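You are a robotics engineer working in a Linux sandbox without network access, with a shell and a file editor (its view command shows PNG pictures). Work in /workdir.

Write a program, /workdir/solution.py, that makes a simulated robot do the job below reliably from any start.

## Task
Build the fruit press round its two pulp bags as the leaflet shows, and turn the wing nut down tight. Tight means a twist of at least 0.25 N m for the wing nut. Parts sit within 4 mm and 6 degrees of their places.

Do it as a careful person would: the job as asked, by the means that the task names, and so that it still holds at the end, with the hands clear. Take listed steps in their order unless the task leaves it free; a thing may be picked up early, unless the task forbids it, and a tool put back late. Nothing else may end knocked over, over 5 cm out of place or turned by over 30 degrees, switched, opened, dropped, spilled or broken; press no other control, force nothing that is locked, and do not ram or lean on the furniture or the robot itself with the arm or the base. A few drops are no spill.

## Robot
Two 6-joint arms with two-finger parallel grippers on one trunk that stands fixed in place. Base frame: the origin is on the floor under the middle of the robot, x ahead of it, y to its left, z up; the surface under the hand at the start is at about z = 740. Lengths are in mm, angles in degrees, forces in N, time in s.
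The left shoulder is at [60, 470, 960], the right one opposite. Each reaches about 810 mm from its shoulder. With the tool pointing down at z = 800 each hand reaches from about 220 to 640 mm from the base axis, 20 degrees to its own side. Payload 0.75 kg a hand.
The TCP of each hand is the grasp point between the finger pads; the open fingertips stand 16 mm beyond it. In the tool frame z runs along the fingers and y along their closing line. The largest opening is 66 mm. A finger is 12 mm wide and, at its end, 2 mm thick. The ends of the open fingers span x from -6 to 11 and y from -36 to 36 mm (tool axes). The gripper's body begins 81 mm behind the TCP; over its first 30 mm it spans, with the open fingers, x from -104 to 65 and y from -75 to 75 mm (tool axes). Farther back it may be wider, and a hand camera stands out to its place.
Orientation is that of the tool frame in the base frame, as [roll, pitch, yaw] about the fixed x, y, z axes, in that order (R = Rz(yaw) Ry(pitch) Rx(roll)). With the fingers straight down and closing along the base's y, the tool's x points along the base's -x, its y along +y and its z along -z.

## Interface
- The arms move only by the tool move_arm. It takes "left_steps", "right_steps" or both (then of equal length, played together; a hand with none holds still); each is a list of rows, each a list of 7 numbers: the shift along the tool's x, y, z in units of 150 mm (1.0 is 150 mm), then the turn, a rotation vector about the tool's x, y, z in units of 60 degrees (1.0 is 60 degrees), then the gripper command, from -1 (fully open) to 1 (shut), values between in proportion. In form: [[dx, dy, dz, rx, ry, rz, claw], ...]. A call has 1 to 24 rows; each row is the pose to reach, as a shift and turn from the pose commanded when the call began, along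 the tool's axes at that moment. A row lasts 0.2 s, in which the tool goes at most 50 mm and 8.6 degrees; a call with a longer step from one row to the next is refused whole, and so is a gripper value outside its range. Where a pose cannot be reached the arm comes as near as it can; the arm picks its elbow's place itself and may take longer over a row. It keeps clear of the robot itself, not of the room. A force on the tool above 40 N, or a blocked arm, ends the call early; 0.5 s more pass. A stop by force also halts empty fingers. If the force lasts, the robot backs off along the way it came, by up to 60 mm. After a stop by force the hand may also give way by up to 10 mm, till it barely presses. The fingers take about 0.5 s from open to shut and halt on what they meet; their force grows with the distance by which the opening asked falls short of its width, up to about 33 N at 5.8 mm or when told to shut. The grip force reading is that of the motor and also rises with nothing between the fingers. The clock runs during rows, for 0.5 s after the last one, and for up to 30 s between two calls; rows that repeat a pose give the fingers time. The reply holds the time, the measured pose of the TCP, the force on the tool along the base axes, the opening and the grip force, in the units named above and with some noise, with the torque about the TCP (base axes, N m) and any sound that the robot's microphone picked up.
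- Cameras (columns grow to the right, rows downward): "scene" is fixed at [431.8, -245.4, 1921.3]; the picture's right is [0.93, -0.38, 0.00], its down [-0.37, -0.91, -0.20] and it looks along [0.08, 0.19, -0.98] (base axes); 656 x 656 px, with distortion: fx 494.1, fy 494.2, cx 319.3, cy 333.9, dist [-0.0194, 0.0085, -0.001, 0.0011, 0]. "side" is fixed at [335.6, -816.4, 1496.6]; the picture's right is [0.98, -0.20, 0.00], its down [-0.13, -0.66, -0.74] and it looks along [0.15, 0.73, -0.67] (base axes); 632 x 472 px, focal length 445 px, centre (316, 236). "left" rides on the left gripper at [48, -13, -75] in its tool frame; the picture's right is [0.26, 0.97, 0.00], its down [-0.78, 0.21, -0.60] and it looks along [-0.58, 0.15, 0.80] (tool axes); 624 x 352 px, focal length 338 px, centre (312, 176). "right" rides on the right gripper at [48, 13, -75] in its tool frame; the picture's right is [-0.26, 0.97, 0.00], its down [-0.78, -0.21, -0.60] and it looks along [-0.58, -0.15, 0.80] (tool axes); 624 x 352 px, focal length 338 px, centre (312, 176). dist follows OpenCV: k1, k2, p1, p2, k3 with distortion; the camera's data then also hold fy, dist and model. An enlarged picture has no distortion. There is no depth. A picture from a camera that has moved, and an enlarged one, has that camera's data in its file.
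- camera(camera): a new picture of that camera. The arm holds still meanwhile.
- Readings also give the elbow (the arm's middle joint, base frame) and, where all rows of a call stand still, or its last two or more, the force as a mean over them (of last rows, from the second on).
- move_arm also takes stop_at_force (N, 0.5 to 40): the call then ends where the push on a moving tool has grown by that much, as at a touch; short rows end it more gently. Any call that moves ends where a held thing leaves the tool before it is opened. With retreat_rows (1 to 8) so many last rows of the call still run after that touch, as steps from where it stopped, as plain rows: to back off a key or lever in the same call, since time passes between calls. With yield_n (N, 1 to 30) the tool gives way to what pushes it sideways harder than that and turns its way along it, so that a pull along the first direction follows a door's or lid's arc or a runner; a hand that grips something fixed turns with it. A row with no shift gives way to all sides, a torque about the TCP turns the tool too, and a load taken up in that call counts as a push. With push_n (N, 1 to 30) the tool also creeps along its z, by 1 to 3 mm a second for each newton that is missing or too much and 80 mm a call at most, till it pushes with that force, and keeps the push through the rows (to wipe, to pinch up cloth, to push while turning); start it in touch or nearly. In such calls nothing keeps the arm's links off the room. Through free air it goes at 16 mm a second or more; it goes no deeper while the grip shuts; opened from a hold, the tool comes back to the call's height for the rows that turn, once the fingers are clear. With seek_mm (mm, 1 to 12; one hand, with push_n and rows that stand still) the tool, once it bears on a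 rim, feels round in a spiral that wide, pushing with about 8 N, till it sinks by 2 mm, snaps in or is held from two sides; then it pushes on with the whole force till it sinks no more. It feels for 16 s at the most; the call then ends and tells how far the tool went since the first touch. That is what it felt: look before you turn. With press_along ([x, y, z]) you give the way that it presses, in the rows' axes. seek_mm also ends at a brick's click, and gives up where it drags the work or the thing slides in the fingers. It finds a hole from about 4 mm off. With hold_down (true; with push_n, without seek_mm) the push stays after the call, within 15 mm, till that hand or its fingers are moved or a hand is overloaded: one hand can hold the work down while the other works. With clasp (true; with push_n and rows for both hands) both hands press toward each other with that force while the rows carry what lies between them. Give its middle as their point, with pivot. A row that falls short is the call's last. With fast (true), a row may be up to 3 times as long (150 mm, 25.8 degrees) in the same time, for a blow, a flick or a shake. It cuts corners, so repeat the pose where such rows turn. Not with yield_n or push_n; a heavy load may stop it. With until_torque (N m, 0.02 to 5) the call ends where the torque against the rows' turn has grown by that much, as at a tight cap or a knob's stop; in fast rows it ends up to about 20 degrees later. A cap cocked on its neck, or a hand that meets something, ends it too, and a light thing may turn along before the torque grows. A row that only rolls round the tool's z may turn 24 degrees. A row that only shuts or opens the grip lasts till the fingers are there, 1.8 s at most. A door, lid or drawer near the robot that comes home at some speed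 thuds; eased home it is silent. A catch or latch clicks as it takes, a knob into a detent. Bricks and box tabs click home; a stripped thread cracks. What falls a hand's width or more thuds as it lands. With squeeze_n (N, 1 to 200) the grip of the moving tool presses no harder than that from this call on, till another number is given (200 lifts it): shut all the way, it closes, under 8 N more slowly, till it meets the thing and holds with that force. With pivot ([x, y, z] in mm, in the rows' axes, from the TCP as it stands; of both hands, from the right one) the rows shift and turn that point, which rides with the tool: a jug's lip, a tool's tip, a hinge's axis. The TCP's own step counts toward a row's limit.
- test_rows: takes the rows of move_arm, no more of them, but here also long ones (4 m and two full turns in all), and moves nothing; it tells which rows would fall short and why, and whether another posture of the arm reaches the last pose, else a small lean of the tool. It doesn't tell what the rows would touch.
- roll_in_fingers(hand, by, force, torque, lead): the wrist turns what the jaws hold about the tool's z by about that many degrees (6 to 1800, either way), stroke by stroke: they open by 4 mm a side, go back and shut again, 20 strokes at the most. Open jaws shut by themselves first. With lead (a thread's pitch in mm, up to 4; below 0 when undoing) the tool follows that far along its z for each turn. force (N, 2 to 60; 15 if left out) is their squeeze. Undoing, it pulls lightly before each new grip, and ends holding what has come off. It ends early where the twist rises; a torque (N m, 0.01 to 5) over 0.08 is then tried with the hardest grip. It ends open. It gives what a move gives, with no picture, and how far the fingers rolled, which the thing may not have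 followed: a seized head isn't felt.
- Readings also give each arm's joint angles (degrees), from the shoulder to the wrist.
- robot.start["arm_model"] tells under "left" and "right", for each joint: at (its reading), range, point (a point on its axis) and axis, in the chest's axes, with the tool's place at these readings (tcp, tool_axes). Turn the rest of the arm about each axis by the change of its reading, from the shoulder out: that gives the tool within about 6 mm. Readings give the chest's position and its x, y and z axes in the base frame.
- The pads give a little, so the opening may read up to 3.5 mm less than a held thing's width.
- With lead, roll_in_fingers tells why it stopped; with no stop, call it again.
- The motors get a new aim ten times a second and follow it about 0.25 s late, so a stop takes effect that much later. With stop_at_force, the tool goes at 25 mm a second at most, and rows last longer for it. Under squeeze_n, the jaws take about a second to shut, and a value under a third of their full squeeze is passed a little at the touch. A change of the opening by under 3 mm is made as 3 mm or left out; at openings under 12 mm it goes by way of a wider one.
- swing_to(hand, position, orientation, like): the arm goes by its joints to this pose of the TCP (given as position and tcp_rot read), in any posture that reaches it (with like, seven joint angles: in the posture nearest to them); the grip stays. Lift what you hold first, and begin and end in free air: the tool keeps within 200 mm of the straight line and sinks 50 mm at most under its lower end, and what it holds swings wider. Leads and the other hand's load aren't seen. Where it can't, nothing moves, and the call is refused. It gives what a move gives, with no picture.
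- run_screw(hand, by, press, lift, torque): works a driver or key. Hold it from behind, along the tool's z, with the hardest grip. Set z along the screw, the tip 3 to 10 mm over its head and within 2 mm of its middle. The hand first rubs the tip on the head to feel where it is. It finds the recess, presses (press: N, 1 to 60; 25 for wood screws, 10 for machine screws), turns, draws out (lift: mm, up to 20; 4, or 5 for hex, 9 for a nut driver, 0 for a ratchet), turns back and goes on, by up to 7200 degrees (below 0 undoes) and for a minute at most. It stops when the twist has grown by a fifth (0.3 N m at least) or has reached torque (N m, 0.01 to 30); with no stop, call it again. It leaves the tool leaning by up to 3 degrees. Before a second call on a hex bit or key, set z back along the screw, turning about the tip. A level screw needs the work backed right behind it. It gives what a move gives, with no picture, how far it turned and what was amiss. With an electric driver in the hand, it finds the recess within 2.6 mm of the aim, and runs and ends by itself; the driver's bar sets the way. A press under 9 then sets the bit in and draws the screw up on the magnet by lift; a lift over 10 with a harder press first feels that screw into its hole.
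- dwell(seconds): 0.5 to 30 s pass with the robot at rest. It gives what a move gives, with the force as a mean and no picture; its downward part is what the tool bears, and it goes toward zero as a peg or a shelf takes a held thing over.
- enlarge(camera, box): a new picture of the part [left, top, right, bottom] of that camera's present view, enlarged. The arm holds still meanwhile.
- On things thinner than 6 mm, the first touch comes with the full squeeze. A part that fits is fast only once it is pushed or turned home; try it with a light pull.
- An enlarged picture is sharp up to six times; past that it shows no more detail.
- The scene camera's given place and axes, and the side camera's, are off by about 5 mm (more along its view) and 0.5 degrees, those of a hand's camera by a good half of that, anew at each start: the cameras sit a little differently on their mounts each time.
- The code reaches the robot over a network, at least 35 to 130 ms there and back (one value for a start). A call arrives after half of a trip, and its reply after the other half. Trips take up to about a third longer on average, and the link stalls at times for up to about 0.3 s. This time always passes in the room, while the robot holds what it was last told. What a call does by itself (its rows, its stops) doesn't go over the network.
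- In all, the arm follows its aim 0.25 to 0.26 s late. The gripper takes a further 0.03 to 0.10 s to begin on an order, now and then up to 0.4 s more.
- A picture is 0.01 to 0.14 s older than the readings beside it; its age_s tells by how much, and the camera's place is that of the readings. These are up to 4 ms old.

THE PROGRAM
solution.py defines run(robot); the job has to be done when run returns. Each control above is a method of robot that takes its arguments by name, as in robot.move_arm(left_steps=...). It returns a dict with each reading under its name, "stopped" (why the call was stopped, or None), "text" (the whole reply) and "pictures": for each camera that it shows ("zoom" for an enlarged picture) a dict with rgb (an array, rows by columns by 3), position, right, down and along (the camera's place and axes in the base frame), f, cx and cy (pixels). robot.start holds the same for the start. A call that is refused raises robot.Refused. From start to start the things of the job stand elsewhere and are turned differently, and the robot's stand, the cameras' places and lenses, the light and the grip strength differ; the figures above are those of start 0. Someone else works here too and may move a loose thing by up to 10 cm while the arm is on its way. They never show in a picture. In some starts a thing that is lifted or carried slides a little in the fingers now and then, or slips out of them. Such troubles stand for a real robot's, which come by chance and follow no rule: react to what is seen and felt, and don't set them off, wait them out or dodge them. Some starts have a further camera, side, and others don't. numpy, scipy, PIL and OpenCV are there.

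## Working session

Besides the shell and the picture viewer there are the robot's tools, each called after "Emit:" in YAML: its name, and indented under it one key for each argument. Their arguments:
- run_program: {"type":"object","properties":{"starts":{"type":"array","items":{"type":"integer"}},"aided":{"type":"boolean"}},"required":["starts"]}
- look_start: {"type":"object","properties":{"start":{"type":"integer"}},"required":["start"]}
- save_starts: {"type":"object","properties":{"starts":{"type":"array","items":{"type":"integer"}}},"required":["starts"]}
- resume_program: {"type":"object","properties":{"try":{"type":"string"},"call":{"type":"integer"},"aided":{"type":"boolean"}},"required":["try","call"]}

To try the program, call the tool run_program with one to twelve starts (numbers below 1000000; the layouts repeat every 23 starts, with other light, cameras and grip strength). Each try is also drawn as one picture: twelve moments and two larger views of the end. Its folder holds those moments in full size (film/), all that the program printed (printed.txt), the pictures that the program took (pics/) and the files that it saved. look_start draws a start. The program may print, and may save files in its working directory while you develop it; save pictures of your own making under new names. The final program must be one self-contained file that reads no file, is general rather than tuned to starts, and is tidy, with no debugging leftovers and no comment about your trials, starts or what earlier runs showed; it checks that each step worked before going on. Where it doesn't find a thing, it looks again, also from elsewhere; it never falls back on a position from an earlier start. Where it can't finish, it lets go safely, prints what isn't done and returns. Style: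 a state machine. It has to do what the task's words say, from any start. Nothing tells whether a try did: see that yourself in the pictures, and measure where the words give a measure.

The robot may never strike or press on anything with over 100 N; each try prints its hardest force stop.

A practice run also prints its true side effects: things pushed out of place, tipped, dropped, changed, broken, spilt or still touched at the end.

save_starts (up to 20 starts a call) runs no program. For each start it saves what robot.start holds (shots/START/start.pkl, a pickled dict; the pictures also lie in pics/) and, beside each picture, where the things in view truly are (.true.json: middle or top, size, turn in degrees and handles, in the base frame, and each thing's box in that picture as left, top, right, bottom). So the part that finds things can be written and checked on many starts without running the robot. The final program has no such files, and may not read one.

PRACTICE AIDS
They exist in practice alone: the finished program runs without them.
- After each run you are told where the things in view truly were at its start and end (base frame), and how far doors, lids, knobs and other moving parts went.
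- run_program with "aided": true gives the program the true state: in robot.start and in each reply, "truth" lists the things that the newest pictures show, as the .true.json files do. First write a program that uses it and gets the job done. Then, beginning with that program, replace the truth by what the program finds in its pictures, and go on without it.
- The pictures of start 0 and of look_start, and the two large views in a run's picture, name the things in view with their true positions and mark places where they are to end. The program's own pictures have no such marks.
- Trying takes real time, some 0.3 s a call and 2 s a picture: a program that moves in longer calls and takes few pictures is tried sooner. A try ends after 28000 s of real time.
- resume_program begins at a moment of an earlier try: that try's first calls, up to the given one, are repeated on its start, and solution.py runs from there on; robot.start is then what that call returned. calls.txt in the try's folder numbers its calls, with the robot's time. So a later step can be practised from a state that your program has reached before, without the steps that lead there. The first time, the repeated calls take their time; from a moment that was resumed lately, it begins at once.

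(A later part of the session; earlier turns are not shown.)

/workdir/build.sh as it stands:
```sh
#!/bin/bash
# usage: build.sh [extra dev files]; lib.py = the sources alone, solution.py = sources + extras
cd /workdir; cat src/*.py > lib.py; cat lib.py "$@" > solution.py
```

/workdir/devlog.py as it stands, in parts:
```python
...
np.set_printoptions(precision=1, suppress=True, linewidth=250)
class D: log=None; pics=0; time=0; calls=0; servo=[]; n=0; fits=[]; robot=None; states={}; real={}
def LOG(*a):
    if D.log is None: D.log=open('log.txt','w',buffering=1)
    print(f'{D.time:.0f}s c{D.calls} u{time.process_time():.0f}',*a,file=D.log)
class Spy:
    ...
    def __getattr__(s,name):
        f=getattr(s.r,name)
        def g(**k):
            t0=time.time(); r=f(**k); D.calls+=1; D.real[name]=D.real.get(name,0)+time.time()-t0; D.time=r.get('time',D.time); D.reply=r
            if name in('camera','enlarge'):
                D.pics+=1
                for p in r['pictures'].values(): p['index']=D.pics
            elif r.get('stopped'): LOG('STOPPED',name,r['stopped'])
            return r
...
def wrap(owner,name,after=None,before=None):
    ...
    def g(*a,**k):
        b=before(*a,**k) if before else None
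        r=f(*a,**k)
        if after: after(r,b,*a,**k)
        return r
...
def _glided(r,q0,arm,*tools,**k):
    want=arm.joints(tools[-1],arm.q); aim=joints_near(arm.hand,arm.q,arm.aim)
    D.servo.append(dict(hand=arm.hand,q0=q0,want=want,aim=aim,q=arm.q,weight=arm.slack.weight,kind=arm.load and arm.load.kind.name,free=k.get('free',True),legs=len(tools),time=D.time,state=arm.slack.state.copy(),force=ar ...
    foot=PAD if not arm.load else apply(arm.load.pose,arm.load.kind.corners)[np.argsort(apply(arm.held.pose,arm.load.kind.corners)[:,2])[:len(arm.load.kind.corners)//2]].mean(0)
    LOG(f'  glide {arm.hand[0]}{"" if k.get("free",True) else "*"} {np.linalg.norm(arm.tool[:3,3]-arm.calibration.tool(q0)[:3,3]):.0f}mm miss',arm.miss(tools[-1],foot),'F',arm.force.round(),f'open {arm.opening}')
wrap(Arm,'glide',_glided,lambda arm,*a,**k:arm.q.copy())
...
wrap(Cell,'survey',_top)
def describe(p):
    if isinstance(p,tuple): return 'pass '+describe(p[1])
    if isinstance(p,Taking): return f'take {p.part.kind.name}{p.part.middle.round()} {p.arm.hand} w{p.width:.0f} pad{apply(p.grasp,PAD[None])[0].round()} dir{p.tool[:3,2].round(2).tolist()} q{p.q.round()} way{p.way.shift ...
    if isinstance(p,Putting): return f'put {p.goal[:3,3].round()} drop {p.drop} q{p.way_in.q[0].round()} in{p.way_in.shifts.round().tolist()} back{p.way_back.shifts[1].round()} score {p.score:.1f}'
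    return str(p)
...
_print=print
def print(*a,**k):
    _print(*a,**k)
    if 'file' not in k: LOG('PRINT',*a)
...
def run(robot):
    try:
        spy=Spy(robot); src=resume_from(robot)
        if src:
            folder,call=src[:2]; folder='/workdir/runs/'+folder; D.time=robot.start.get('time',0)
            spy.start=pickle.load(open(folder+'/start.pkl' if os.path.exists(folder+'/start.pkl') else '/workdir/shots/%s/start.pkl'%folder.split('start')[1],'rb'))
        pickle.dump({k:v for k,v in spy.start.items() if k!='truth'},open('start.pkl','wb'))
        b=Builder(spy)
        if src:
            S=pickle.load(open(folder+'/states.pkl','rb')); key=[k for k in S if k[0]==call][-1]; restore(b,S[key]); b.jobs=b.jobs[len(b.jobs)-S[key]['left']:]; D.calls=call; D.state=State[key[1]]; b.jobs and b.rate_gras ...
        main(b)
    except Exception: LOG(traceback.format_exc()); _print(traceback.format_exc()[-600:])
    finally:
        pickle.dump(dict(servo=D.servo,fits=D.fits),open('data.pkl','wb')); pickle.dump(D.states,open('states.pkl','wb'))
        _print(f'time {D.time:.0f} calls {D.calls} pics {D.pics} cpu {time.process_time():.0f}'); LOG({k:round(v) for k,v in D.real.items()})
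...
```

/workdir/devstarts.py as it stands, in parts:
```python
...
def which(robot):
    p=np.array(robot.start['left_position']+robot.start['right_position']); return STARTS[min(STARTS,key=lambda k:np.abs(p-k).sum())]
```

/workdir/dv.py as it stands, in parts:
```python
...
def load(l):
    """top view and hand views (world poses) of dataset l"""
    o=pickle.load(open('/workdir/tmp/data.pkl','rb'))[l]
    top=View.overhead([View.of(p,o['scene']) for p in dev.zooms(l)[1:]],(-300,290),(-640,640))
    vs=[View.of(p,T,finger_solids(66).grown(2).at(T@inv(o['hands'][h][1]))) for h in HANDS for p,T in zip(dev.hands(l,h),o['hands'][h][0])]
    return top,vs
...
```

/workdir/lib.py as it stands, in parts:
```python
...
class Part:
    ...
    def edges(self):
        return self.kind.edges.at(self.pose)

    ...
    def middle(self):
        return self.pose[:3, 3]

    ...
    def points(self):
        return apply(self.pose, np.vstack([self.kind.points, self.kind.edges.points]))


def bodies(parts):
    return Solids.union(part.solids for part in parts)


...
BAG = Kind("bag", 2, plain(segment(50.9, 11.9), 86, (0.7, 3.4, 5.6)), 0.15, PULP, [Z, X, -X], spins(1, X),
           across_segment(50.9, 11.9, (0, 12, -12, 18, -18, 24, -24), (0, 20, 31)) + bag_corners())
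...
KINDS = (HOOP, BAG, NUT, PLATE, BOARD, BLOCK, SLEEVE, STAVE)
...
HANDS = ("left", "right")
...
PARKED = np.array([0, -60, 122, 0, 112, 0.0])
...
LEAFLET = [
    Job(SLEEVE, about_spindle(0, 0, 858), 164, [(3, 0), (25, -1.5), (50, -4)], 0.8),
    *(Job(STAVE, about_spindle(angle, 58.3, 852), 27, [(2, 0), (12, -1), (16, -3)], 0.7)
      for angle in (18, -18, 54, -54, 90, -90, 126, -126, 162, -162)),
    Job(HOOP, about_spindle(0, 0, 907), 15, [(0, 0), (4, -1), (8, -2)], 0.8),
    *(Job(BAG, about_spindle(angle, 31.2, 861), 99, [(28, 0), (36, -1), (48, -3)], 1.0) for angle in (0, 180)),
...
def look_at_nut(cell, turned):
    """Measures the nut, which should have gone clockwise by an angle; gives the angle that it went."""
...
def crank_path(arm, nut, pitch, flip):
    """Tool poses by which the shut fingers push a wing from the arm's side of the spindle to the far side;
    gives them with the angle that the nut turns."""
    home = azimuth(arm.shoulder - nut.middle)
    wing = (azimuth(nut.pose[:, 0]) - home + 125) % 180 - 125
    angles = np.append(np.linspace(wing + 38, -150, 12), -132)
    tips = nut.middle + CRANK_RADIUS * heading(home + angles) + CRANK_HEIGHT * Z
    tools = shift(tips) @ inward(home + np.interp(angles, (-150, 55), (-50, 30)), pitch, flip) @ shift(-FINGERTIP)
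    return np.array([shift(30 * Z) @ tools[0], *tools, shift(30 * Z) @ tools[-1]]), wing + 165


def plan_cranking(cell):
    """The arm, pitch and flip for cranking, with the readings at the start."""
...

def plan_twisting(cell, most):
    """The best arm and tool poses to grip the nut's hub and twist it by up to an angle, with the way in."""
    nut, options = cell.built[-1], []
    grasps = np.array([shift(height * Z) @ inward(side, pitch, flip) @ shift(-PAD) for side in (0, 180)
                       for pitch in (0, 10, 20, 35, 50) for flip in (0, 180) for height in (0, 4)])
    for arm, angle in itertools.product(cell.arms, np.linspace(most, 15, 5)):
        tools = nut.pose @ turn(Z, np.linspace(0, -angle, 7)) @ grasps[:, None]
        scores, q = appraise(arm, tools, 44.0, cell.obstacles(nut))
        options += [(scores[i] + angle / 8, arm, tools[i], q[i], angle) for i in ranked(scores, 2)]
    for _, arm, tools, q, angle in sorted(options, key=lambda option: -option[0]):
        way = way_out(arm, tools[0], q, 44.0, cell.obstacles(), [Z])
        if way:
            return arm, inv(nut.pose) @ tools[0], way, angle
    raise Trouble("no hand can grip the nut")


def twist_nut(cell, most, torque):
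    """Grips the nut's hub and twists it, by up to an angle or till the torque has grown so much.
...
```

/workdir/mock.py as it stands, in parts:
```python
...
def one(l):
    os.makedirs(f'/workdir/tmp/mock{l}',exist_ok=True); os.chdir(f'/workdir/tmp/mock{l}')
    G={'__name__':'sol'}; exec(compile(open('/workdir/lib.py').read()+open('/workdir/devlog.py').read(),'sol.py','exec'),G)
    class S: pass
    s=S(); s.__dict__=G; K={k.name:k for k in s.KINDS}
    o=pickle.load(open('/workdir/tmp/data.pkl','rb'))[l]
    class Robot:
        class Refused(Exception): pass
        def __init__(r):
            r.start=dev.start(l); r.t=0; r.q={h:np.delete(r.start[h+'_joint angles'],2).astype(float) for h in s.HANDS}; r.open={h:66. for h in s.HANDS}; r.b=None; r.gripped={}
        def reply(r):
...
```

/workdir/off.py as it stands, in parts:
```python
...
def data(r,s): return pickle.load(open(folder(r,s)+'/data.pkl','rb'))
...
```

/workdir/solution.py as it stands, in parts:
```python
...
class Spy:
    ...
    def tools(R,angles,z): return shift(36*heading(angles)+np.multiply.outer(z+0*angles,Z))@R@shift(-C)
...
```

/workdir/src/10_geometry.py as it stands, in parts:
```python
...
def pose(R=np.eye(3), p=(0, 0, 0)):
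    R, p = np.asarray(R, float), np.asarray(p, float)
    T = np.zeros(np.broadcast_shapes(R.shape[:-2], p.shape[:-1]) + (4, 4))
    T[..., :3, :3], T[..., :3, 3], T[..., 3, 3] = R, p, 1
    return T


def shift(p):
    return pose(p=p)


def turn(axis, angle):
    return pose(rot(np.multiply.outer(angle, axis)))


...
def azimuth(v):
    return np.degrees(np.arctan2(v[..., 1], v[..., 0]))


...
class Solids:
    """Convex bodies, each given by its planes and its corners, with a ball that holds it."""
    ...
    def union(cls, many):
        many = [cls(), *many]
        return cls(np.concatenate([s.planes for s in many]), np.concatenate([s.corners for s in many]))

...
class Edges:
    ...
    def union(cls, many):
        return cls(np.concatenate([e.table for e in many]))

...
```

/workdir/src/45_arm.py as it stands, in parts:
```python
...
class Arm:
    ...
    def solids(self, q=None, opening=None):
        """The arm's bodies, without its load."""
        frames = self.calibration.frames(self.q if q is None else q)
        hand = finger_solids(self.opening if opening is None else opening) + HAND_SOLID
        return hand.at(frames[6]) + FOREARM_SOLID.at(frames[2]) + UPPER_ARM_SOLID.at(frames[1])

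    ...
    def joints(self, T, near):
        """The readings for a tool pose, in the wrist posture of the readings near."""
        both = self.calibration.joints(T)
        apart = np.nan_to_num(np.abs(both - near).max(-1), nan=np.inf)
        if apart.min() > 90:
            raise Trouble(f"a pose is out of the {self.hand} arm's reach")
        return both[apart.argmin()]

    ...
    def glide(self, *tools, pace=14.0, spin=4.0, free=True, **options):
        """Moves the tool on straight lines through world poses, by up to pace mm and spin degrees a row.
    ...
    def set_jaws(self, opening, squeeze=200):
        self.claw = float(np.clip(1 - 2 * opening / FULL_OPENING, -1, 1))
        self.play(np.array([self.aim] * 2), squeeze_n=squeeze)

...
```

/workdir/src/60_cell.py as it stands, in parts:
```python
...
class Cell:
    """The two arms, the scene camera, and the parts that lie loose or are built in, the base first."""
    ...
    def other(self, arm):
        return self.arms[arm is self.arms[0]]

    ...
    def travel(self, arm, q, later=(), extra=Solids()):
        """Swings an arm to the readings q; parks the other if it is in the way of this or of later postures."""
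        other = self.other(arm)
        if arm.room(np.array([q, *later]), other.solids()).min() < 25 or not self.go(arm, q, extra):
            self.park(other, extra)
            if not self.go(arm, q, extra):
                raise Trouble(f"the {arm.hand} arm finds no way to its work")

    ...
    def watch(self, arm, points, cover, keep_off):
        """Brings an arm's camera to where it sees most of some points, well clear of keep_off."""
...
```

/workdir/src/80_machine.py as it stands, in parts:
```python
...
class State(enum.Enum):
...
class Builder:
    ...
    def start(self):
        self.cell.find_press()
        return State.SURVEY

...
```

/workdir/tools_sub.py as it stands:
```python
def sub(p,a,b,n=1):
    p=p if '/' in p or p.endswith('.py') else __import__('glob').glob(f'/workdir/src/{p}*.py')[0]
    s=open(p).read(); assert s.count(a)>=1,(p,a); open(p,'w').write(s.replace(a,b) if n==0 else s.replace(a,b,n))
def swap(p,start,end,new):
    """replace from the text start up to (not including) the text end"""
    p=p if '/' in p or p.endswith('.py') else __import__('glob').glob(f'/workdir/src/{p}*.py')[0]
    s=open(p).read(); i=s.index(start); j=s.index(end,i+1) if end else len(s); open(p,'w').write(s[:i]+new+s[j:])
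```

```bash
cd /workdir; ./py mock.py 1 7 19 6 2>&1 | cut -c1-300; for l in 4 10 16 1 7 19; do echo == $l; grep -E "(PICK|HAND_OVER|PUT|LAY_DOWN) bag" tmp/mock$l/log.txt | sed -E 's/ u[0-9]+ +/ /; s/\[ +/[/g; s/ +/ /g; s/\. / /g; s/\.\]/]/g; s/, /,/g'| cut -c1-190; done;  grep -E "(PICK|HAND_OVER|PUT|LAY_DOWN) (sle|hoo|boa|blo|pla|nut)" tmp/mock0/log.txt | sed -E 's/ u[0-9]+ +/ /; s/\[ +/[/g; s/ +/ /g; s/\. / /g; s/\.\]/]/g; s/, /,/g'| cut -c1-190
```

```text
1: sim 806s pics 295 calls 750 cpu 37 | CHOOSE: no stave can be taken | CHOOSE: no stave can be taken | the press is built
7: sim 841s pics 284 calls 747 cpu 47 | CHOOSE: no stave is in view | CHOOSE: no bag can be taken | the press is built
19: sim 826s pics 319 calls 784 cpu 41 | the press is built
6: sim 999s pics 325 calls 911 cpu 45 | the press is built
== 4
435s c413 PICK bag take bag[104 -194 796] right w39 pad[0 0 0] dir[0.01,0.0,-1.0] q[24 64 32 -0 83 90] way[-29 21 109] score 3.6 skew 0
447s c423 HAND_OVER bag pass take bag[-172 24 920] left w37 pad[-1 -18 -31] dir[-0.03,-1.0,0.04] q[39 40 114 124 77 12] way[-2 67 20] score 1.8 skew 0
471s c439 PUT bag put [31 0 861] drop 36 q[31 46 53 73 59 -90] in[[10.0,32.0,10.0],[21.0,64.0,20.0]] back[-0 66 24] score 3.3
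== 10
582s c530 PICK bag take bag[62 -260 797] right w39 pad[0 0 20] dir[0.12,0.86,-0.5] q[1 52 75 69 67 59] way[0 0 70] score 7.3 skew 0
592s c540 HAND_OVER bag pass take bag[-193 -47 920] left w37 pad[-1 -18 -31] dir[-0.0,-0.99,-0.17] q[53 29 112 -48 -50 -60] way[23 65 11] score 1.9 skew 0
616s c556 PUT bag put [31 0 861] drop 36 q[29 47 53 72 57 -89] in[[10.0,32.0,10.0],[21.0,64.0,20.0]] back[-0 66 24] score 3.7
643s c585 PICK bag take bag[31 -493 761] right w27 pad[-8 32 -25] dir[0.88,-0.08,-0.47] q[-11 37 130 -9 -49 88] way[-57 28 30] score 1.4 skew 0
656s c595 HAND_OVER bag pass take bag[-141 21 1000] left w37 pad[-1 -18 31] dir[-0.31,-0.68,-0.66] q[40 24 75 49 71 -153] way[43 42 37] score 2.1 skew 0
673s c609 PUT bag put [-31 0 861] drop 36 q[33 35 74 79 52 -99] in[[-10.0,32.0,10.0],[-21.0,64.0,20.0]] back[-0 66 24] score 3.9
== 16
478s c440 PICK bag take bag[86 -213 795] right w37 pad[-1 -18 31] dir[0.91,0.21,-0.35] q[28 38 111 21 -40 -12] way[0 0 70] score 11.9 skew 0
489s c450 PUT bag put [31 0 861] drop 36 q[25 44 59 74 63 -94] in[[10.0,-32.0,10.0],[21.0,-64.0,20.0]] back[0 -66 24] score 3.3
508s c474 PICK bag take bag[165 -271 761] right w22 pad[-13 39 -0] dir[0.69,-0.4,-0.6] q[32 59 64 113 -50 -153] way[-41 13 55] score -3.4 skew 0
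520s c484 HAND_OVER bag pass take bag[-187 29 920] left w37 pad[-1 -18 31] dir[-0.4,-0.91,-0.09] q[35 34 99 95 77 -144] way[0 0 70] score 1.9 skew 0
554s c502 PUT bag put [-31 0 861] drop 36 q[34 36 72 79 52 -98] in[[-10.0,32.0,10.0],[-21.0,64.0,20.0]] back[0 66 24] score 3.5
== 1
446s c420 PICK bag take bag[-30 -477 762] right w20 pad[-13 41 -26] dir[0.53,0.79,-0.31] q[-29 50 104 86 72 115] way[-15 -65 21] score -2.0 skew 0
458s c430 PUT bag put [31 0 861] drop 48 q[32 40 75 107 33 62] in[[34.0,0.0,10.0],[67.0,0.0,20.0]] back[-26 -54 36] score -1.4
481s c454 PICK bag take bag[107 -206 797] right w47 pad[5 0 30] dir[0.41,0.55,-0.72] q[17 53 59 41 37 30] way[-45 -22 48] score -1.3 skew 0
491s c464 HAND_OVER bag pass take bag[-237 -95 920] left w37 pad[-1 18 -31] dir[0.84,-0.21,-0.51] q[82 34 81 112 -60 147] way[-43 27 48] score 1.4 skew 0
514s c479 PUT bag put [-31 0 861] drop 36 q[29 42 51 47 66 107] in[[-10.0,32.0,10.0],[-21.0,64.0,20.0]] back[0 36 60] score 2.7
== 7
579s c507 PICK bag take bag[99 -209 795] right w37 pad[-1 -18 31] dir[0.88,0.33,-0.34] q[25 38 110 7 -39 -4] way[0 0 70] score 12.0 skew 0
591s c517 PUT bag put [31 0 861] drop 36 q[26 43 61 74 62 -95] in[[10.0,-32.0,10.0],[21.0,-64.0,20.0]] back[0 -66 24] score 3.3
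== 19
537s c499 PICK bag take bag[103 -213 796] right w39 pad[0 0 31] dir[0.48,-0.43,-0.77] q[35 56 50 -42 69 91] way[0 0 70] score 6.2 skew 0
549s c509 HAND_OVER bag pass take bag[-193 90 1000] left w37 pad[-1 -18 -31] dir[-0.58,-0.81,0.06] q[27 40 90 87 98 25] way[31 61 17] score 1.8 skew 0
571s c524 PUT bag put [31 0 861] drop 36 q[29 50 47 71 60 -87] in[[10.0,32.0,10.0],[21.0,64.0,20.0]] back[-0 66 24] score 3.5
593s c549 PICK bag take bag[168 -341 769] right w47 pad[5 -0 30] dir[0.45,0.55,-0.71] q[-3 52 73 59 42 8] way[-44 -19 51] score -1.5 skew 0
604s c559 PUT bag put [-31 0 861] drop 48 q[59 47 38 -41 80 -26] in[[-32.0,10.0,10.0],[-64.0,21.0,20.0]] back[-47 -15 50] score -4.2
7s c2 PICK sleeve take sleeve[-165 -155 792] right w19 pad[-0 0 31] dir[0.05,1.0,-0.01] q[17 46 126 -71 -87 8] way[0 0 70] score 8.5 skew 0
21s c13 PUT sleeve put [0 0 858] drop 3 q[33 28 88 -60 -44 51] in[[0.0,0.0,35.0],[0.0,0.0,70.0]] back[-24 -66 -0] score 2.1
509s c469 PICK hoop take hoop[-159 234 762] left w16 pad[55 32 3] dir[0.39,-0.66,-0.64] q[17 30 133 -56 -39 19] way[0 0 70] score 9.5 skew 0
520s c479 PUT hoop put [0 0 907] drop 4 q[58 46 55 -51 70 88] in[[0.0,0.0,35.0],[0.0,0.0,70.0]] back[0 0 70] score -0.5
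619s c573 PICK board take board[6 -195 763] right w42 pad[-1 20 7] dir[0.3,0.57,-0.76] q[17 36 104 -107 -29 68] way[0 0 70] score 13.9 skew 0
633s c584 PUT board put [0 30 915] drop 7 q[57 51 38 -35 70 63] in[[-32.0,10.0,10.0],[-64.0,21.0,20.0]] back[-45 -0 54] score 1.0
660s c608 PICK board take board[-212 -384 766] right w42 pad[-1 -18 5] dir[-0.33,-0.31,-0.89] q[23 27 117 -10 62 -8] way[5 8 69] score 8.5 skew 0
671s c618 PUT board put [0 -30 915] drop 7 q[52 40 57 -25 66 -121] in[[-32.0,-10.0,10.0],[-64.0,-21.0,20.0]] back[-35 -0 61] score 0.3
687s c640 PICK block take block[-95 -316 764] right w22 pad[0 18 4] dir[0.72,0.27,-0.64] q[20 25 149 -0 -44 -4] way[0 0 70] score 14.1 skew 0
701s c651 PUT block put [22 0 938] drop 0 q[30 46 51 48 63 -76] in[[0.0,0.0,35.0],[0.0,0.0,70.0]] back[0 -54 45] score 2.2
716s c673 PICK block take block[-245 -200 752] right w22 pad[-0 -31 4] dir[-0.18,0.63,-0.76] q[19 26 136 73 43 -152] way[13 -44 53] score 13.7 skew 0
726s c683 PUT block put [-22 0 938] drop 0 q[33 37 62 38 62 -69] in[[0.0,0.0,35.0],[0.0,0.0,70.0]] back[0 0 70] score 3.2
749s c706 PICK plate take plate[-86 -210 759] right w34 pad[0 0 0] dir[0.48,0.59,-0.65] q[23 31 131 -38 -35 13] way[0 0 70] score 12.5 skew 0
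762s c716 PUT plate put [0 0 956] drop 0 q[56 41 51 -46 63 69] in[[0.0,0.0,35.0],[0.0,0.0,70.0]] back[0 0 70] score 4.2
786s c740 PICK nut take nut[-63 -458 757] right w26 pad[0 14 0] dir[-0.03,-0.02,-1.0] q[-1 29 106 -1 47 10] way[-21 5 67] score 10.0 skew 0
798s c750 PUT nut put [0 0 987] drop 2 q[26 42 77 -77 -67 -32] in[[0.0,0.0,35.0],[0.0,0.0,70.0]] back[23 -66 0] score 2.1
```

```bash
cd /workdir; python - <<'E'
from tools_sub import *
sub('75','shift(30 * Z) @ tools[0], *tools, shift(30 * Z) @ tools[-1]','shift(38 * Z) @ tools[0], *tools, shift(38 * Z) @ tools[-1]')
sub('75','''def plan_twisting(''','''def thread_left(cell):
    """The gap between the nut and the plate."""
    plate, nut = cell.built[-2:]
    return nut.middle[2] - 13 - plate.middle[2] - 6


def crank_nut(cell, gap, strokes):
    """Spins the nut down with a fingertip, half a turn a stroke, till only a gap is left."""
    arm, style, q = plan_cranking(cell)
    nut = cell.built[-1]
    sweep = [q]
    for tool in crank_path(arm, nut, *style)[0][::2]:
        sweep.append(arm.joints(tool, sweep[-1]))
    arm.set_jaws(0)
    cell.travel(arm, sweep[1], sweep)
    cell.watch(cell.other(arm), nut.edges.points[::3], bodies(cell.built[:-1]) + arm.solids(sweep[-1]),
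               Solids.union(arm.solids(q) for q in sweep))
    look_at_nut(cell, 0)
    for _ in range(strokes):
        if thread_left(cell) < gap:
            break
        path, angle = crank_path(arm, nut, *style)
        arm.glide(path[0], pace=25, spin=7)
        arm.glide(*path[1:], spin=7, free=False)
        if look_at_nut(cell, angle) < angle - 45:
            break


def plan_twisting(''')
sub('devlog.py',"def describe(p):","""wrap(globals(),'look_at_nut',lambda r,b,cell,t:LOG(f'NUT asked {t:.0f} went {r:.0f} z {cell.built[-1].middle[2]:.2f} yaw {azimuth(cell.built[-1].pose[:,0]):.0f} gap {thread_left(cell):.2f}'))
wrap(globals(),'plan_twisting',lambda r,b,*a:LOG('TWIST',r[0].hand,'dir',r[1][:3,2],'x',r[1][:3,0],'q',r[2].q[0].round(),'angle',r[3]))
wrap(globals(),'plan_cranking',lambda r,b,*a:LOG('CRANK',r[0].hand,r[1],r[2].round()))
class Enough(BaseException): pass
def describe(p):""")
sub('devlog.py',"        def g(**k):\n","        def g(**k):\n            if D.time>D.cap: raise Enough()\n")
sub('devlog.py',"class D: log=None;","class D: cap=1e9; log=None;")
sub('devlog.py',"    except Exception: LOG(traceback","    except Enough: _print('cut off'); LOG('cut off')\n    except Exception: LOG(traceback")
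sub('devlog.py',"'F',arm.force.round(),","'F',arm.force.round(),*(['M',arm.moment.round(2).tolist()] if 'until_torque' in k else []),")
sub('devlog.py',"LOG('STOPPED',name,r['stopped'])","LOG('STOPPED',name,r['stopped'],[r.get(h+'_moment') for h in HANDS])")
E
cat > tmp/m_exp.py <<'E'
def main(b):
    s=which(b.cell.robot); LOG('start',s); L=LEAFLET; D.cap=640
    def crank():
        bare=len(b.cell.built)<4
        if s not in (20,2): crank_nut(b.cell,-1e3 if bare else 1.6,8 if bare else 24)
        return State.TIGHTEN
    def tighten():
        ends=0
        for i in range(8 if s!=20 else 40):
            went,stopped=twist_nut(b.cell,100,0.5); LOG('twisted',went,stopped)
            ends+=stopped and went<10
            if ends==2: break
        return State.FINISH
    b.crank,b.tighten=crank,tighten
    b.jobs={23:L[:14],26:L[:14],13:L[-1:],2:L[:1]+L[-1:],6:L[12:],11:L[12:],20:L[12:],1:L[12:],10:L[12:],16:L[12:],19:L[12:],36:L[1:14]}[s]
    if s in (1,10,16,19):
        ch=b.choose
        def choose():
            keep=b.cell.loose; lying=[p for p in keep if p.kind is BAG and abs(p.pose[2,2])<.7]
            if lying and b.troubles<4:
                for p in keep:
                    if p.kind is BAG and p not in lying: p.quality=-3
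            else:
                for p in keep: p.quality=max(p.quality,.5)
            return ch()
        b.choose=choose
    b.PATIENCE=5; b.run()
E
./build.sh devlog.py devstarts.py tmp/m_exp.py; cat > tmp/q4.py <<'E'
from dv import *
K={k.name:k for k in KINDS}
class R: pass
for l in (0,1,3,13):
    o=pickle.load(open('/workdir/tmp/data.pkl','rb'))[l]; r=R(); r.start=dev.start(l); c=Cell(r)
    for a in c.arms: k=o['hands'][a.hand][2]; a.calibration.base=k.base; a.calibration.values=k.values; a.q=PARKED.copy()
    c.built+=[Part(j.kind,j.goals[0]) for j in LEAFLET]
    a,st,q=plan_cranking(c); print(l,a.hand,st,q.round())
    out=[]
    for yaw in range(0,180,20):
        c.built[-1].pose=shift(976*Z)@turn(Z,yaw)
        try: a,g,w,an=plan_twisting(c,100); out.append(f'{yaw}:{a.hand[0]}{an:.0f}p{np.degrees(np.arcsin(-g[2,2])):.0f}')
        except Trouble as t: out.append(f'{yaw}:none')
    print(out)
E
./py tmp/q4.py
```

```text
0 right (10, 180) [ 27.  32.  82. -80. -46.  67.]
['0:l79p10', '20:r36p20', '40:r58p10', '60:r79p10', '80:r79p50', '100:r79p10', '120:l36p10', '140:l58p10', '160:l79p10']
Traceback (most recent call last):
  File "/workdir/tmp/q4.py", line 8, in <module>
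    a,st,q=plan_cranking(c); print(l,a.hand,st,q.round())
           ~~~~~~~~~~~~~^^^
  File "/workdir/lib.py", line 2087, in plan_cranking
    raise Trouble("no hand can crank the nut")
lib.Trouble: no hand can crank the nut
```

```bash
cd /workdir && wc -l src/*.py devlog.py devstarts.py tmp/m_exp.py && cat build.sh && cat src/10_geometry.py src/25_parts.py
```

```text
   283 src/10_geometry.py
    14 src/20_kit.py
   160 src/25_parts.py
   346 src/30_vision.py
   115 src/35_finder.py
   202 src/40_arm_model.py
   200 src/45_arm.py
   346 src/50_planner.py
    19 src/55_leaflet.py
   179 src/60_cell.py
   174 src/70_skills.py
   122 src/75_nut.py
   141 src/80_machine.py
   143 devlog.py
     3 devstarts.py
    27 tmp/m_exp.py
  2474 total
#!/bin/bash
# usage: build.sh [extra dev files]; lib.py = the sources alone, solution.py = sources + extras
cd /workdir; cat src/*.py > lib.py; cat lib.py "$@" > solution.py
"""Builds the fruit press round its two pulp bags and turns the wing nut down tight.

Lengths are in mm and angles in degrees. The world frame has its z along the
spindle, its x away from the spout, and the heights of the robot's base frame.
A pose is a 4 x 4 matrix; most functions also take stacks of poses.
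"""
import enum
import functools
import itertools

import cv2
import numpy as np
from scipy.spatial import ConvexHull
from scipy.spatial.transform import Rotation

X, Y, Z = np.eye(3)


class Trouble(Exception):
    """A step did not work out."""


class Stopped(Trouble):
    """A move ended early."""


# ---------------------------------------------------------------- poses

def unit(v):
    v = np.asarray(v, float)
    return v / (np.linalg.norm(v, axis=-1, keepdims=True) + 1e-12)


def rot(v):
    """Rotation matrices for rotation vectors."""
    v = np.radians(np.asarray(v, float))
    angle = np.linalg.norm(v, axis=-1)[..., None, None]
    K = np.zeros(v.shape + (3,))
    K[..., 2, 1], K[..., 0, 2], K[..., 1, 0] = v[..., 0], v[..., 1], v[..., 2]
    K = K - K.swapaxes(-1, -2)
    return np.eye(3) + np.sinc(angle / np.pi) * K + np.sinc(angle / (2 * np.pi)) ** 2 / 2 * (K @ K)


def pose(R=np.eye(3), p=(0, 0, 0)):
    R, p = np.asarray(R, float), np.asarray(p, float)
    T = np.zeros(np.broadcast_shapes(R.shape[:-2], p.shape[:-1]) + (4, 4))
    T[..., :3, :3], T[..., :3, 3], T[..., 3, 3] = R, p, 1
    return T


def shift(p):
    return pose(p=p)


def turn(axis, angle):
    return pose(rot(np.multiply.outer(angle, axis)))


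def inv(T):
    R = T[..., :3, :3].swapaxes(-1, -2)
    return pose(R, -(R @ T[..., :3, 3:])[..., 0])


def motion(d):
    """The pose for six numbers: a shift and a rotation vector."""
    d = np.asarray(d, float)
    return pose(rot(d[..., 3:]), d[..., :3])


def twist(T):
    """The six numbers of a pose; the inverse of motion."""
    v = Rotation.from_matrix(T[..., :3, :3].reshape(-1, 3, 3)).as_rotvec(degrees=True)
    return np.concatenate([T[..., :3, 3], v.reshape(T.shape[:-2] + (3,))], -1)


def apply(T, points):
    return points @ T[..., :3, :3].swapaxes(-1, -2) + T[..., None, :3, 3]


def heading(angle):
    angle = np.radians(angle)
    return np.stack([np.cos(angle), np.sin(angle), 0 * angle], -1)


def azimuth(v):
    return np.degrees(np.arctan2(v[..., 1], v[..., 0]))


def angle_between(a, b):
    return np.degrees(np.arccos(np.clip((unit(a) * unit(b)).sum(-1), -1, 1)))


def between(A, B, parts):
    """Poses on the straight way from A to B."""
    return A @ motion(np.multiply.outer(parts, twist(inv(A) @ B)))


def spread(sigmas):
    return np.diag(np.square(np.asarray(sigmas, float)))


def carried(covariance, T):
    """The covariance of a small motion of the frame T, told in the frame in which T is given."""
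    A = np.kron(np.eye(2), T[:3, :3])
    A[:3, 3:] = np.radians(np.cross(T[:3, 3], T[:3, :3].T).T)
    return A @ covariance @ A.T


# ---------------------------------------------------------------- shapes

class Solids:
    """Convex bodies, each given by its planes and its corners, with a ball that holds it."""
    PLANES, CORNERS = 16, 28

    def __init__(self, planes=np.zeros((0, PLANES, 4)), corners=np.zeros((0, CORNERS, 3)), margin=0.0):
        self.planes, self.corners = planes, corners
        middle = (corners.min(1) + corners.max(1)) / 2
        radius = np.linalg.norm(corners - middle[:, None], axis=2).max(1, initial=0)
        self.balls = np.c_[middle, radius + 2 * max(margin, 3)]
        self.sides = 1 + np.c_[(planes[:, 1:] == planes[:, :1]).all(2), np.ones(len(planes), bool)].argmax(1)

    @classmethod
    def hull(cls, points):
        planes = np.unique(ConvexHull(points).equations.round(4), axis=0)
        assert len(planes) <= cls.PLANES and len(points) <= cls.CORNERS
        return cls(np.resize(planes, (1, cls.PLANES, 4)), np.resize(points, (1, cls.CORNERS, 3)).astype(float))

    @classmethod
    def prism(cls, outline, low, high):
        return cls.hull(prism(outline, low, high))

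    @classmethod
    def box(cls, xs, ys, zs):
        return cls.hull(list(itertools.product(xs, ys, zs)))

    @classmethod
    def union(cls, many):
        many = [cls(), *many]
        return cls(np.concatenate([s.planes for s in many]), np.concatenate([s.corners for s in many]))

    def __add__(self, other):
        return Solids.union([self, other])

    def at(self, T):
        return Solids(self.planes @ inv(T), apply(T, self.corners))

    def grown(self, margin):
        return Solids(self.planes - [0, 0, 0, margin], self.corners, margin)

    def distance(self, points, reach=60.0):
        """How far points lie outside of the bodies (below zero: inside), up to reach."""
        return self.gap(points, 0.0, reach)

    def gap(self, points, radii, most):
        """How far balls about the points are from the bodies, up to most."""
        result = np.broadcast_to(radii + most, points.shape[:-1]).astype(np.float32).ravel()
        columns = np.ones((4, len(result)), np.float32)
        columns[:3] = points.reshape(-1, 3).T
        apart = np.maximum(columns[:3].min(1, initial=1e6) - self.balls[:, :3],
                           self.balls[:, :3] - columns[:3].max(1, initial=-1e6))
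        near = np.linalg.norm(np.maximum(apart, 0), axis=1) < self.balls[:, 3] + np.max(radii) + most
        for planes, sides in zip(self.planes[near].astype(np.float32), self.sides[near]):
            np.minimum(result, (planes[:sides] @ columns).max(0), out=result)
        return result.reshape(points.shape[:-1]) - radii

    def hide(self, points, eye):
        """Which of the points cannot be seen from the eye."""
        rays = points - eye
        length = np.linalg.norm(rays, axis=1, keepdims=True)
        towards = self.balls[:, :3] - eye
        along = rays / length @ towards.T
        radius = self.balls[:, 3]
        ray, body = np.nonzero(((towards ** 2).sum(1) - along ** 2 < radius ** 2)
                               & (along > -radius) & (along < length + radius))
        planes = self.planes[body]
        start = planes[..., :3] @ eye + planes[..., 3]
        rate = (planes[..., :3] @ rays[ray][..., None])[..., 0] + 1e-9
        crossing = -start / rate
        enter = np.where(rate < 0, crossing, 0).max(1, initial=0)
        leave = np.where(rate > 0, crossing, 1).min(1, initial=1)
        hidden = np.zeros(len(points), bool)
        hidden[ray[enter < leave]] = True
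        return hidden


class Edges:
    """Short stretches of edge: middle, half the stretch, and the normals of the faces that meet there."""

    def __init__(self, table):
        self.table = np.reshape(table, (-1, 4, 3))
        self.points, self.halves, self.first, self.second = self.table.swapaxes(0, 1)
        self.sharp = (self.first * self.second).sum(1) < 0.9

    @classmethod
    def line(cls, a, b, first, second, step=7.0):
        a, b = np.asarray(a, float), np.asarray(b, float)
        count = max(1, round(np.linalg.norm(b - a) / step))
        half = (b - a) / count / 2
        return cls([(a + (2 * i + 1) * half, half, first, second) for i in range(count)])

    @classmethod
    def hull(cls, points, step=7.0):
        hull = ConvexHull(points)
        normals = hull.equations[:, :3]
        return cls.union([cls.line(*hull.points[np.delete(hull.simplices[i], k)], normals[i], normals[j], step)
                          for (i, k), j in np.ndenumerate(hull.neighbors)
                          if j > i and normals[i] @ normals[j] < 0.999])

    @classmethod
    def wall(cls, outline, low, high, rims="top foot sides", step=7.0):
        """The edges of an upright wall; its outline runs anticlockwise, or clockwise round a hole."""
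        corners = np.c_[outline, np.zeros(len(outline))]
        after = np.roll(corners, -1, 0)
        normals = unit(np.cross(after - corners, Z))
        lines = []
        for a, b, normal, before in zip(corners, after, normals, np.roll(normals, 1, 0)):
            if "top" in rims:
                lines.append(cls.line(a + high * Z, b + high * Z, Z, normal, step))
            if "foot" in rims:
                lines.append(cls.line(a + low * Z, b + low * Z, -Z, normal, step))
            if "sides" in rims:
                lines.append(cls.line(a + low * Z, a + high * Z, before, normal, step))
        return cls.union(lines)

    @classmethod
    def union(cls, many):
        return cls(np.concatenate([e.table for e in many]))

    def __add__(self, other):
        return Edges.union([self, other])

    def __getitem__(self, which):
        return Edges(self.table[which])

    def __len__(self):
        return len(self.table)

    def at(self, T):
        table = self.table @ T[:3, :3].T
        table[:, 0] += T[:3, 3]
        return Edges(table)

    def facing(self, eye):
        """Which stretches show as a line from the eye, or from each of a stack of eyes."""
        a = eye @ self.first.T > (self.points * self.first).sum(1)
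        b = eye @ self.second.T > (self.points * self.second).sum(1)
        return (a != b) | (a & self.sharp)


def circle(radius, count=32):
    return radius * heading(np.arange(count) * 360 / count)[:, :2]


def oblong(x, y):
    return np.array([(x, y), (-x, y), (-x, -y), (x, -y)]) / 2


def prism(outline, low, high):
    return np.array([(x, y, z) for x, y in outline for z in (low, high)])


def ring(inner, outer, low, high, count):
    """The convex pieces of a ring."""
    a, b = circle(inner, count), circle(outer, count)
    return [prism([a[i - 1], a[i], b[i], b[i - 1]], low, high) for i in range(count)]


def skin(pieces, count):
    """Points spread over the outside of some convex pieces, with their normals."""
    hulls = [ConvexHull(piece) for piece in pieces]
    corners = np.concatenate([hull.points[hull.simplices] for hull in hulls])
    normals = np.concatenate([hull.equations[:, :3] for hull in hulls])
    areas = np.linalg.norm(np.cross(corners[:, 1] - corners[:, 0], corners[:, 2] - corners[:, 0]), axis=1)
    faces = np.searchsorted(np.cumsum(areas), (np.arange(count) + 0.5) / count * areas.sum())
    points = (np.random.default_rng(0).dirichlet(np.ones(3), count)[:, None] @ corners[faces])[:, 0]
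    outside = Solids.union(map(Solids.hull, pieces)).distance(points + 0.5 * normals[faces]) > 0.2
    return points[outside], normals[faces][outside]


def segment(radius, cut, count=14):
    """The outline of a disc beyond a straight cut, about its own middle, with the round side toward x."""
    end = np.degrees(np.arccos(cut / radius))
    return radius * heading(np.linspace(-end, end, count))[:, :2] - [(radius + cut) / 2, 0]


# ---------------------------------------------------------------- the parts

class Kind:
    """A sort of part, in a frame about its middle whose z is up in the finished press.

    shape: its convex pieces and its visible edges. weight: in kg. tint: ranges of redness and yellowness
    next to wood. rests: the directions that may point up. twins: the turns that leave it as it is.
    pinches: where the jaws can take it, each as closing line, middle, width and merit; the fingers
    may lean about the closing line by any multiple of lean.
    """

    def __init__(self, name, count, shape, weight, tint, rests, twins, pinches, lean=10):
        self.name, self.count, self.weight, self.pinches, self.lean = name, count, weight, pinches, lean
        self.tint, self.twins = np.array(tint), np.array(twins)
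        pieces, self.edges = shape
        self.solids = Solids.union(map(Solids.hull, pieces))
        self.core = self.solids.grown(-0.8 if len(pieces) > 1 else -3.5)
        self.points, self.normals = skin(pieces, 240)
        self.corners = np.unique(np.concatenate(pieces), axis=0)
        self.outline = np.vstack([self.corners, self.edges.points[::max(1, len(self.edges) // 44)]])
        self.dots = np.vstack([self.outline, self.points[::2]])
        self.rests = [self.resting(unit(up)) for up in rests]

    def resting(self, up):
        """The pose in which the part lies on the mat with that side up."""
        R = Rotation.align_vectors([Z], [up])[0].as_matrix()
        return pose(R, (MAT - (self.corners @ up).min()) * Z)

    def matches(self, view, points):
        """Which of the points show this kind's colour in a view."""
        tints = view.colours(points)[:, None, 1:] - view.wood
        return ((tints > self.tint[:, ::2]) & (tints < self.tint[:, 1::2])).all(2).any(1)


class Part:
    def __init__(self, kind, T, quality=1.0):
        self.kind, self.pose, self.quality = kind, T, quality

    @property
    def solids(self):
        return self.kind.solids.at(self.pose)

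    @property
    def core(self):
        return self.kind.core.at(self.pose)

    @property
    def edges(self):
        return self.kind.edges.at(self.pose)

    @property
    def middle(self):
        return self.pose[:3, 3]

    @property
    def points(self):
        return apply(self.pose, np.vstack([self.kind.points, self.kind.edges.points]))


def bodies(parts):
    return Solids.union(part.solids for part in parts)


def spins(count, *flips):
    """The turns about z, and the half turns about other axes, that leave a shape as it is."""
    return [turn(Z, 360 * i / count) @ flip
            for flip in (np.eye(4), *(turn(axis, 180) for axis in flips)) for i in range(count)]


def plain(outline, height, rounding):
    """A prism; its rounded edges make it look smaller than it is."""
    piece = prism(outline, -height / 2, height / 2)
    return [piece], Edges.hull(piece * (1 - np.asarray(rounding) / np.ptp(piece, axis=0)))


def bore(radius, low, high, count=12):
    return Edges.wall(circle(radius, count)[::-1], low, high, "top foot")


def base_shape():
    """The pan with its slotted ring and its spindle, in the world frame."""
    outer, inner = (circle(apothem / np.cos(np.radians(18)), 10) for apothem in (67.8, 52.6))
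    spout = np.array([(-104, 16, 806), (-128.8, 8.1, 793.8), (-128.8, -8.1, 793.8), (-104, -16, 806)])
    pieces = [prism(circle(106, 14), 780, 809), prism(outer, 800, FLOOR), prism(circle(7.2, 12), FLOOR, SPINDLE_TOP),
              np.vstack([spout, spout * [1, 1, 0] + 785 * Z]),
              *(prism(circle(11, 8) + 92 * heading(a)[:2], MAT, 785) for a in (60, 180, 300))]
    return pieces, Edges.union([
        Edges.wall(outer, 0, FLOOR + 1, "top"), Edges.wall(inner, 0, FLOOR - 0.3, "top"),
        Edges.wall(circle(104, 64), 0, 809, "top", 12), Edges.wall(circle(99, 64)[::-1], 0, 809, "top", 12),
        Edges.wall(circle(7, 24), FLOOR + 10, SPINDLE_TOP - 4, "sides", 10),
        *(Edges.line(a, b, Z, normal, 6) for a, b, normal in zip(spout, spout[1:], (Y, -X, -Y)))])


def sleeve_shape():
    return ring(8, 9.6, -40, 40, 8), Edges.wall(circle(9.4, 16), -40, 40, step=12) + bore(8, -40, 40, 16)


def hoop_shape():
    edges = Edges.wall(circle(71.6, 40), -9.5, 9.5, step=12) + bore(55.8, 5, 9.5, 40)
    return ring(55.8, 72, -9.5, 9.5, 20), edges


def plate_shape():
    pieces, edges = plain(oblong(72, 34), 12, (0.2, 0.2, 0.8))
    return pieces, edges + Edges.wall(circle(8.5, 12)[::-1], 0, 5.6, "top") + Edges.wall(circle(8.5, 12), -5.6, 0, "foot")


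def nut_shape():
    wing = np.array([(x, s * y, z) for x, y, *zs in ((14, 7.2, -7.3, 12.6), (45, 4.9, 7.3, 23))
                     for z in zs for s in (1, -1)])
    pieces = [prism(circle(17, 14), -13, 13), wing, wing * [-1, -1, 1]]
    edges = Edges.union([Edges.wall(circle(17, 20), -13, 13), bore(7.5, -13, 13, 10), *map(Edges.hull, pieces[1:])])
    return pieces, edges[Solids.union(map(Solids.hull, pieces)).distance(edges.points) > -1]


def across_segment(radius, cut, ys, zs):
    """Pinches from the flat to the round side of a segment."""
    widths = [np.sqrt(radius ** 2 - max(abs(y) - 5, 0) ** 2) - cut for y in ys]
    return [(X, ((width + cut - radius) / 2, y, z), width, -abs(y) / 12) for y, width in zip(ys, widths) for z in zs]


def bag_corners():
    """Pinches for a bag that has fallen over; they hold by friction alone."""
    ends = [((-13.5, 0, 43), (19.5, 0, z), -7) for z in (19, 12)]
    ends += [((13, y, 43), (-19.5, y, 17), -7) for y in (-20, 20)]
    for angle, slant, z in itertools.product((48, 56), (26, 36), (-25, 0, 25)):
        x, y, _ = 50.9 * heading(angle)
        ends.append(((x - 31.4, y, z), (-19.5, y - (x - 11.9) * np.tan(np.radians(slant)), z), -slant / 5))
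    return [(unit(b - a), (a + b) / 2, np.linalg.norm(b - a) + 2, merit)
            for a, b, merit in ((np.array(a), np.array(b), merit) for a, b, merit in ends)]


WOOD, MIRROR = [(-0.25, 0.25, -0.14, 1)], [(-1, 0.2, -1, 1)]
RED, PULP, IRON = [(0.28, 2, -1, 1), (-0.2, 2, -1, -0.14)], [(-0.08, 0.7, -1, -0.14)], [(-1, 0.0, -1, -0.11)]

BASE = Kind("base", 1, base_shape(), 1.0, RED, [], spins(1), [])
SLEEVE = Kind("sleeve", 1, sleeve_shape(), 0.03, MIRROR, [Z, X], spins(18, X),
              [(X, (0, 0, z), 19, 0) for z in (0, 14, 24, 31)], 90)
STAVE = Kind("stave", 10, plain(oblong(10, 30), 120, 1.05), 0.025, WOOD,
             [X, Z, Y, (1, 0, 1.1), (0, 1, 1.2)], spins(2, X),
             [(Y, (0, 0, z), 30, merit) for z, merit in ((0, 0), (25, 0), (42, 0), (52, 0), (55, -1))]
             + [(X, (0, y, z), 10, -y / 10) for y in (0, 8) for z in (0, 25, 42, 52)])
HOOP = Kind("hoop", 1, hoop_shape(), 0.12, RED, [Z], spins(24),
            [(X, (63.9, 0, z), 16.2, merit) for z, merit in ((-1, 0), (3, -1))])
BAG = Kind("bag", 2, plain(segment(50.9, 11.9), 86, (0.7, 3.4, 5.6)), 0.15, PULP, [Z, X, -X], spins(1, X),
           across_segment(50.9, 11.9, (0, 12, -12, 18, -18, 24, -24), (0, 20, 31)) + bag_corners())
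BOARD = Kind("board", 2, plain(segment(51.7, 8.5), 22, (0.8, 1, 1.1)), 0.05, WOOD,
             [Z, (0.45, 0, 1), (-0.45, 0, 1), (0, 0.45, 1), (0, -0.45, 1)], spins(1, X),
             across_segment(51.7, 8.5, (0, 12, -12, 18, -18, 24, -24), (0, 5))
             + [(Z, (x, y, 0), 22, -1) for x, y in ((10, 0), (-11, 0), (-11, 36), (2, 25))])
BLOCK = Kind("block", 2, plain(oblong(22, 80), 24, 0.8), 0.03, WOOD, [Z, Y], spins(2, X),
             [(axis, y * Y + side * np.cross(axis, Y), width, -y / 30)
              for axis, width in ((X, 22), (Z, 24)) for y in (0, 18, 31) for side in (0, 4)])
PLATE = Kind("plate", 1, plate_shape(), 0.15, IRON, [Z], spins(2, X),
             [(Y, (x, 0, 0), 34, -x / 15) for x in (0, 14, 27)] + [(Z, (26, 0, 0), 12, -2)])
NUT = Kind("nut", 1, nut_shape(), 0.1, RED, [Z, Y, -Z, (0.4, 0, 1), (0, 0.4, 1)], spins(2),
           [(Y, (0, 0, z), 34, 0) for z in (-5, 0, 5)] + [(Y, (33, 0, 10), 12, -2), (Z, (0, 11, 0), 26, -1)])
KINDS = (HOOP, BAG, NUT, PLATE, BOARD, BLOCK, SLEEVE, STAVE)
```

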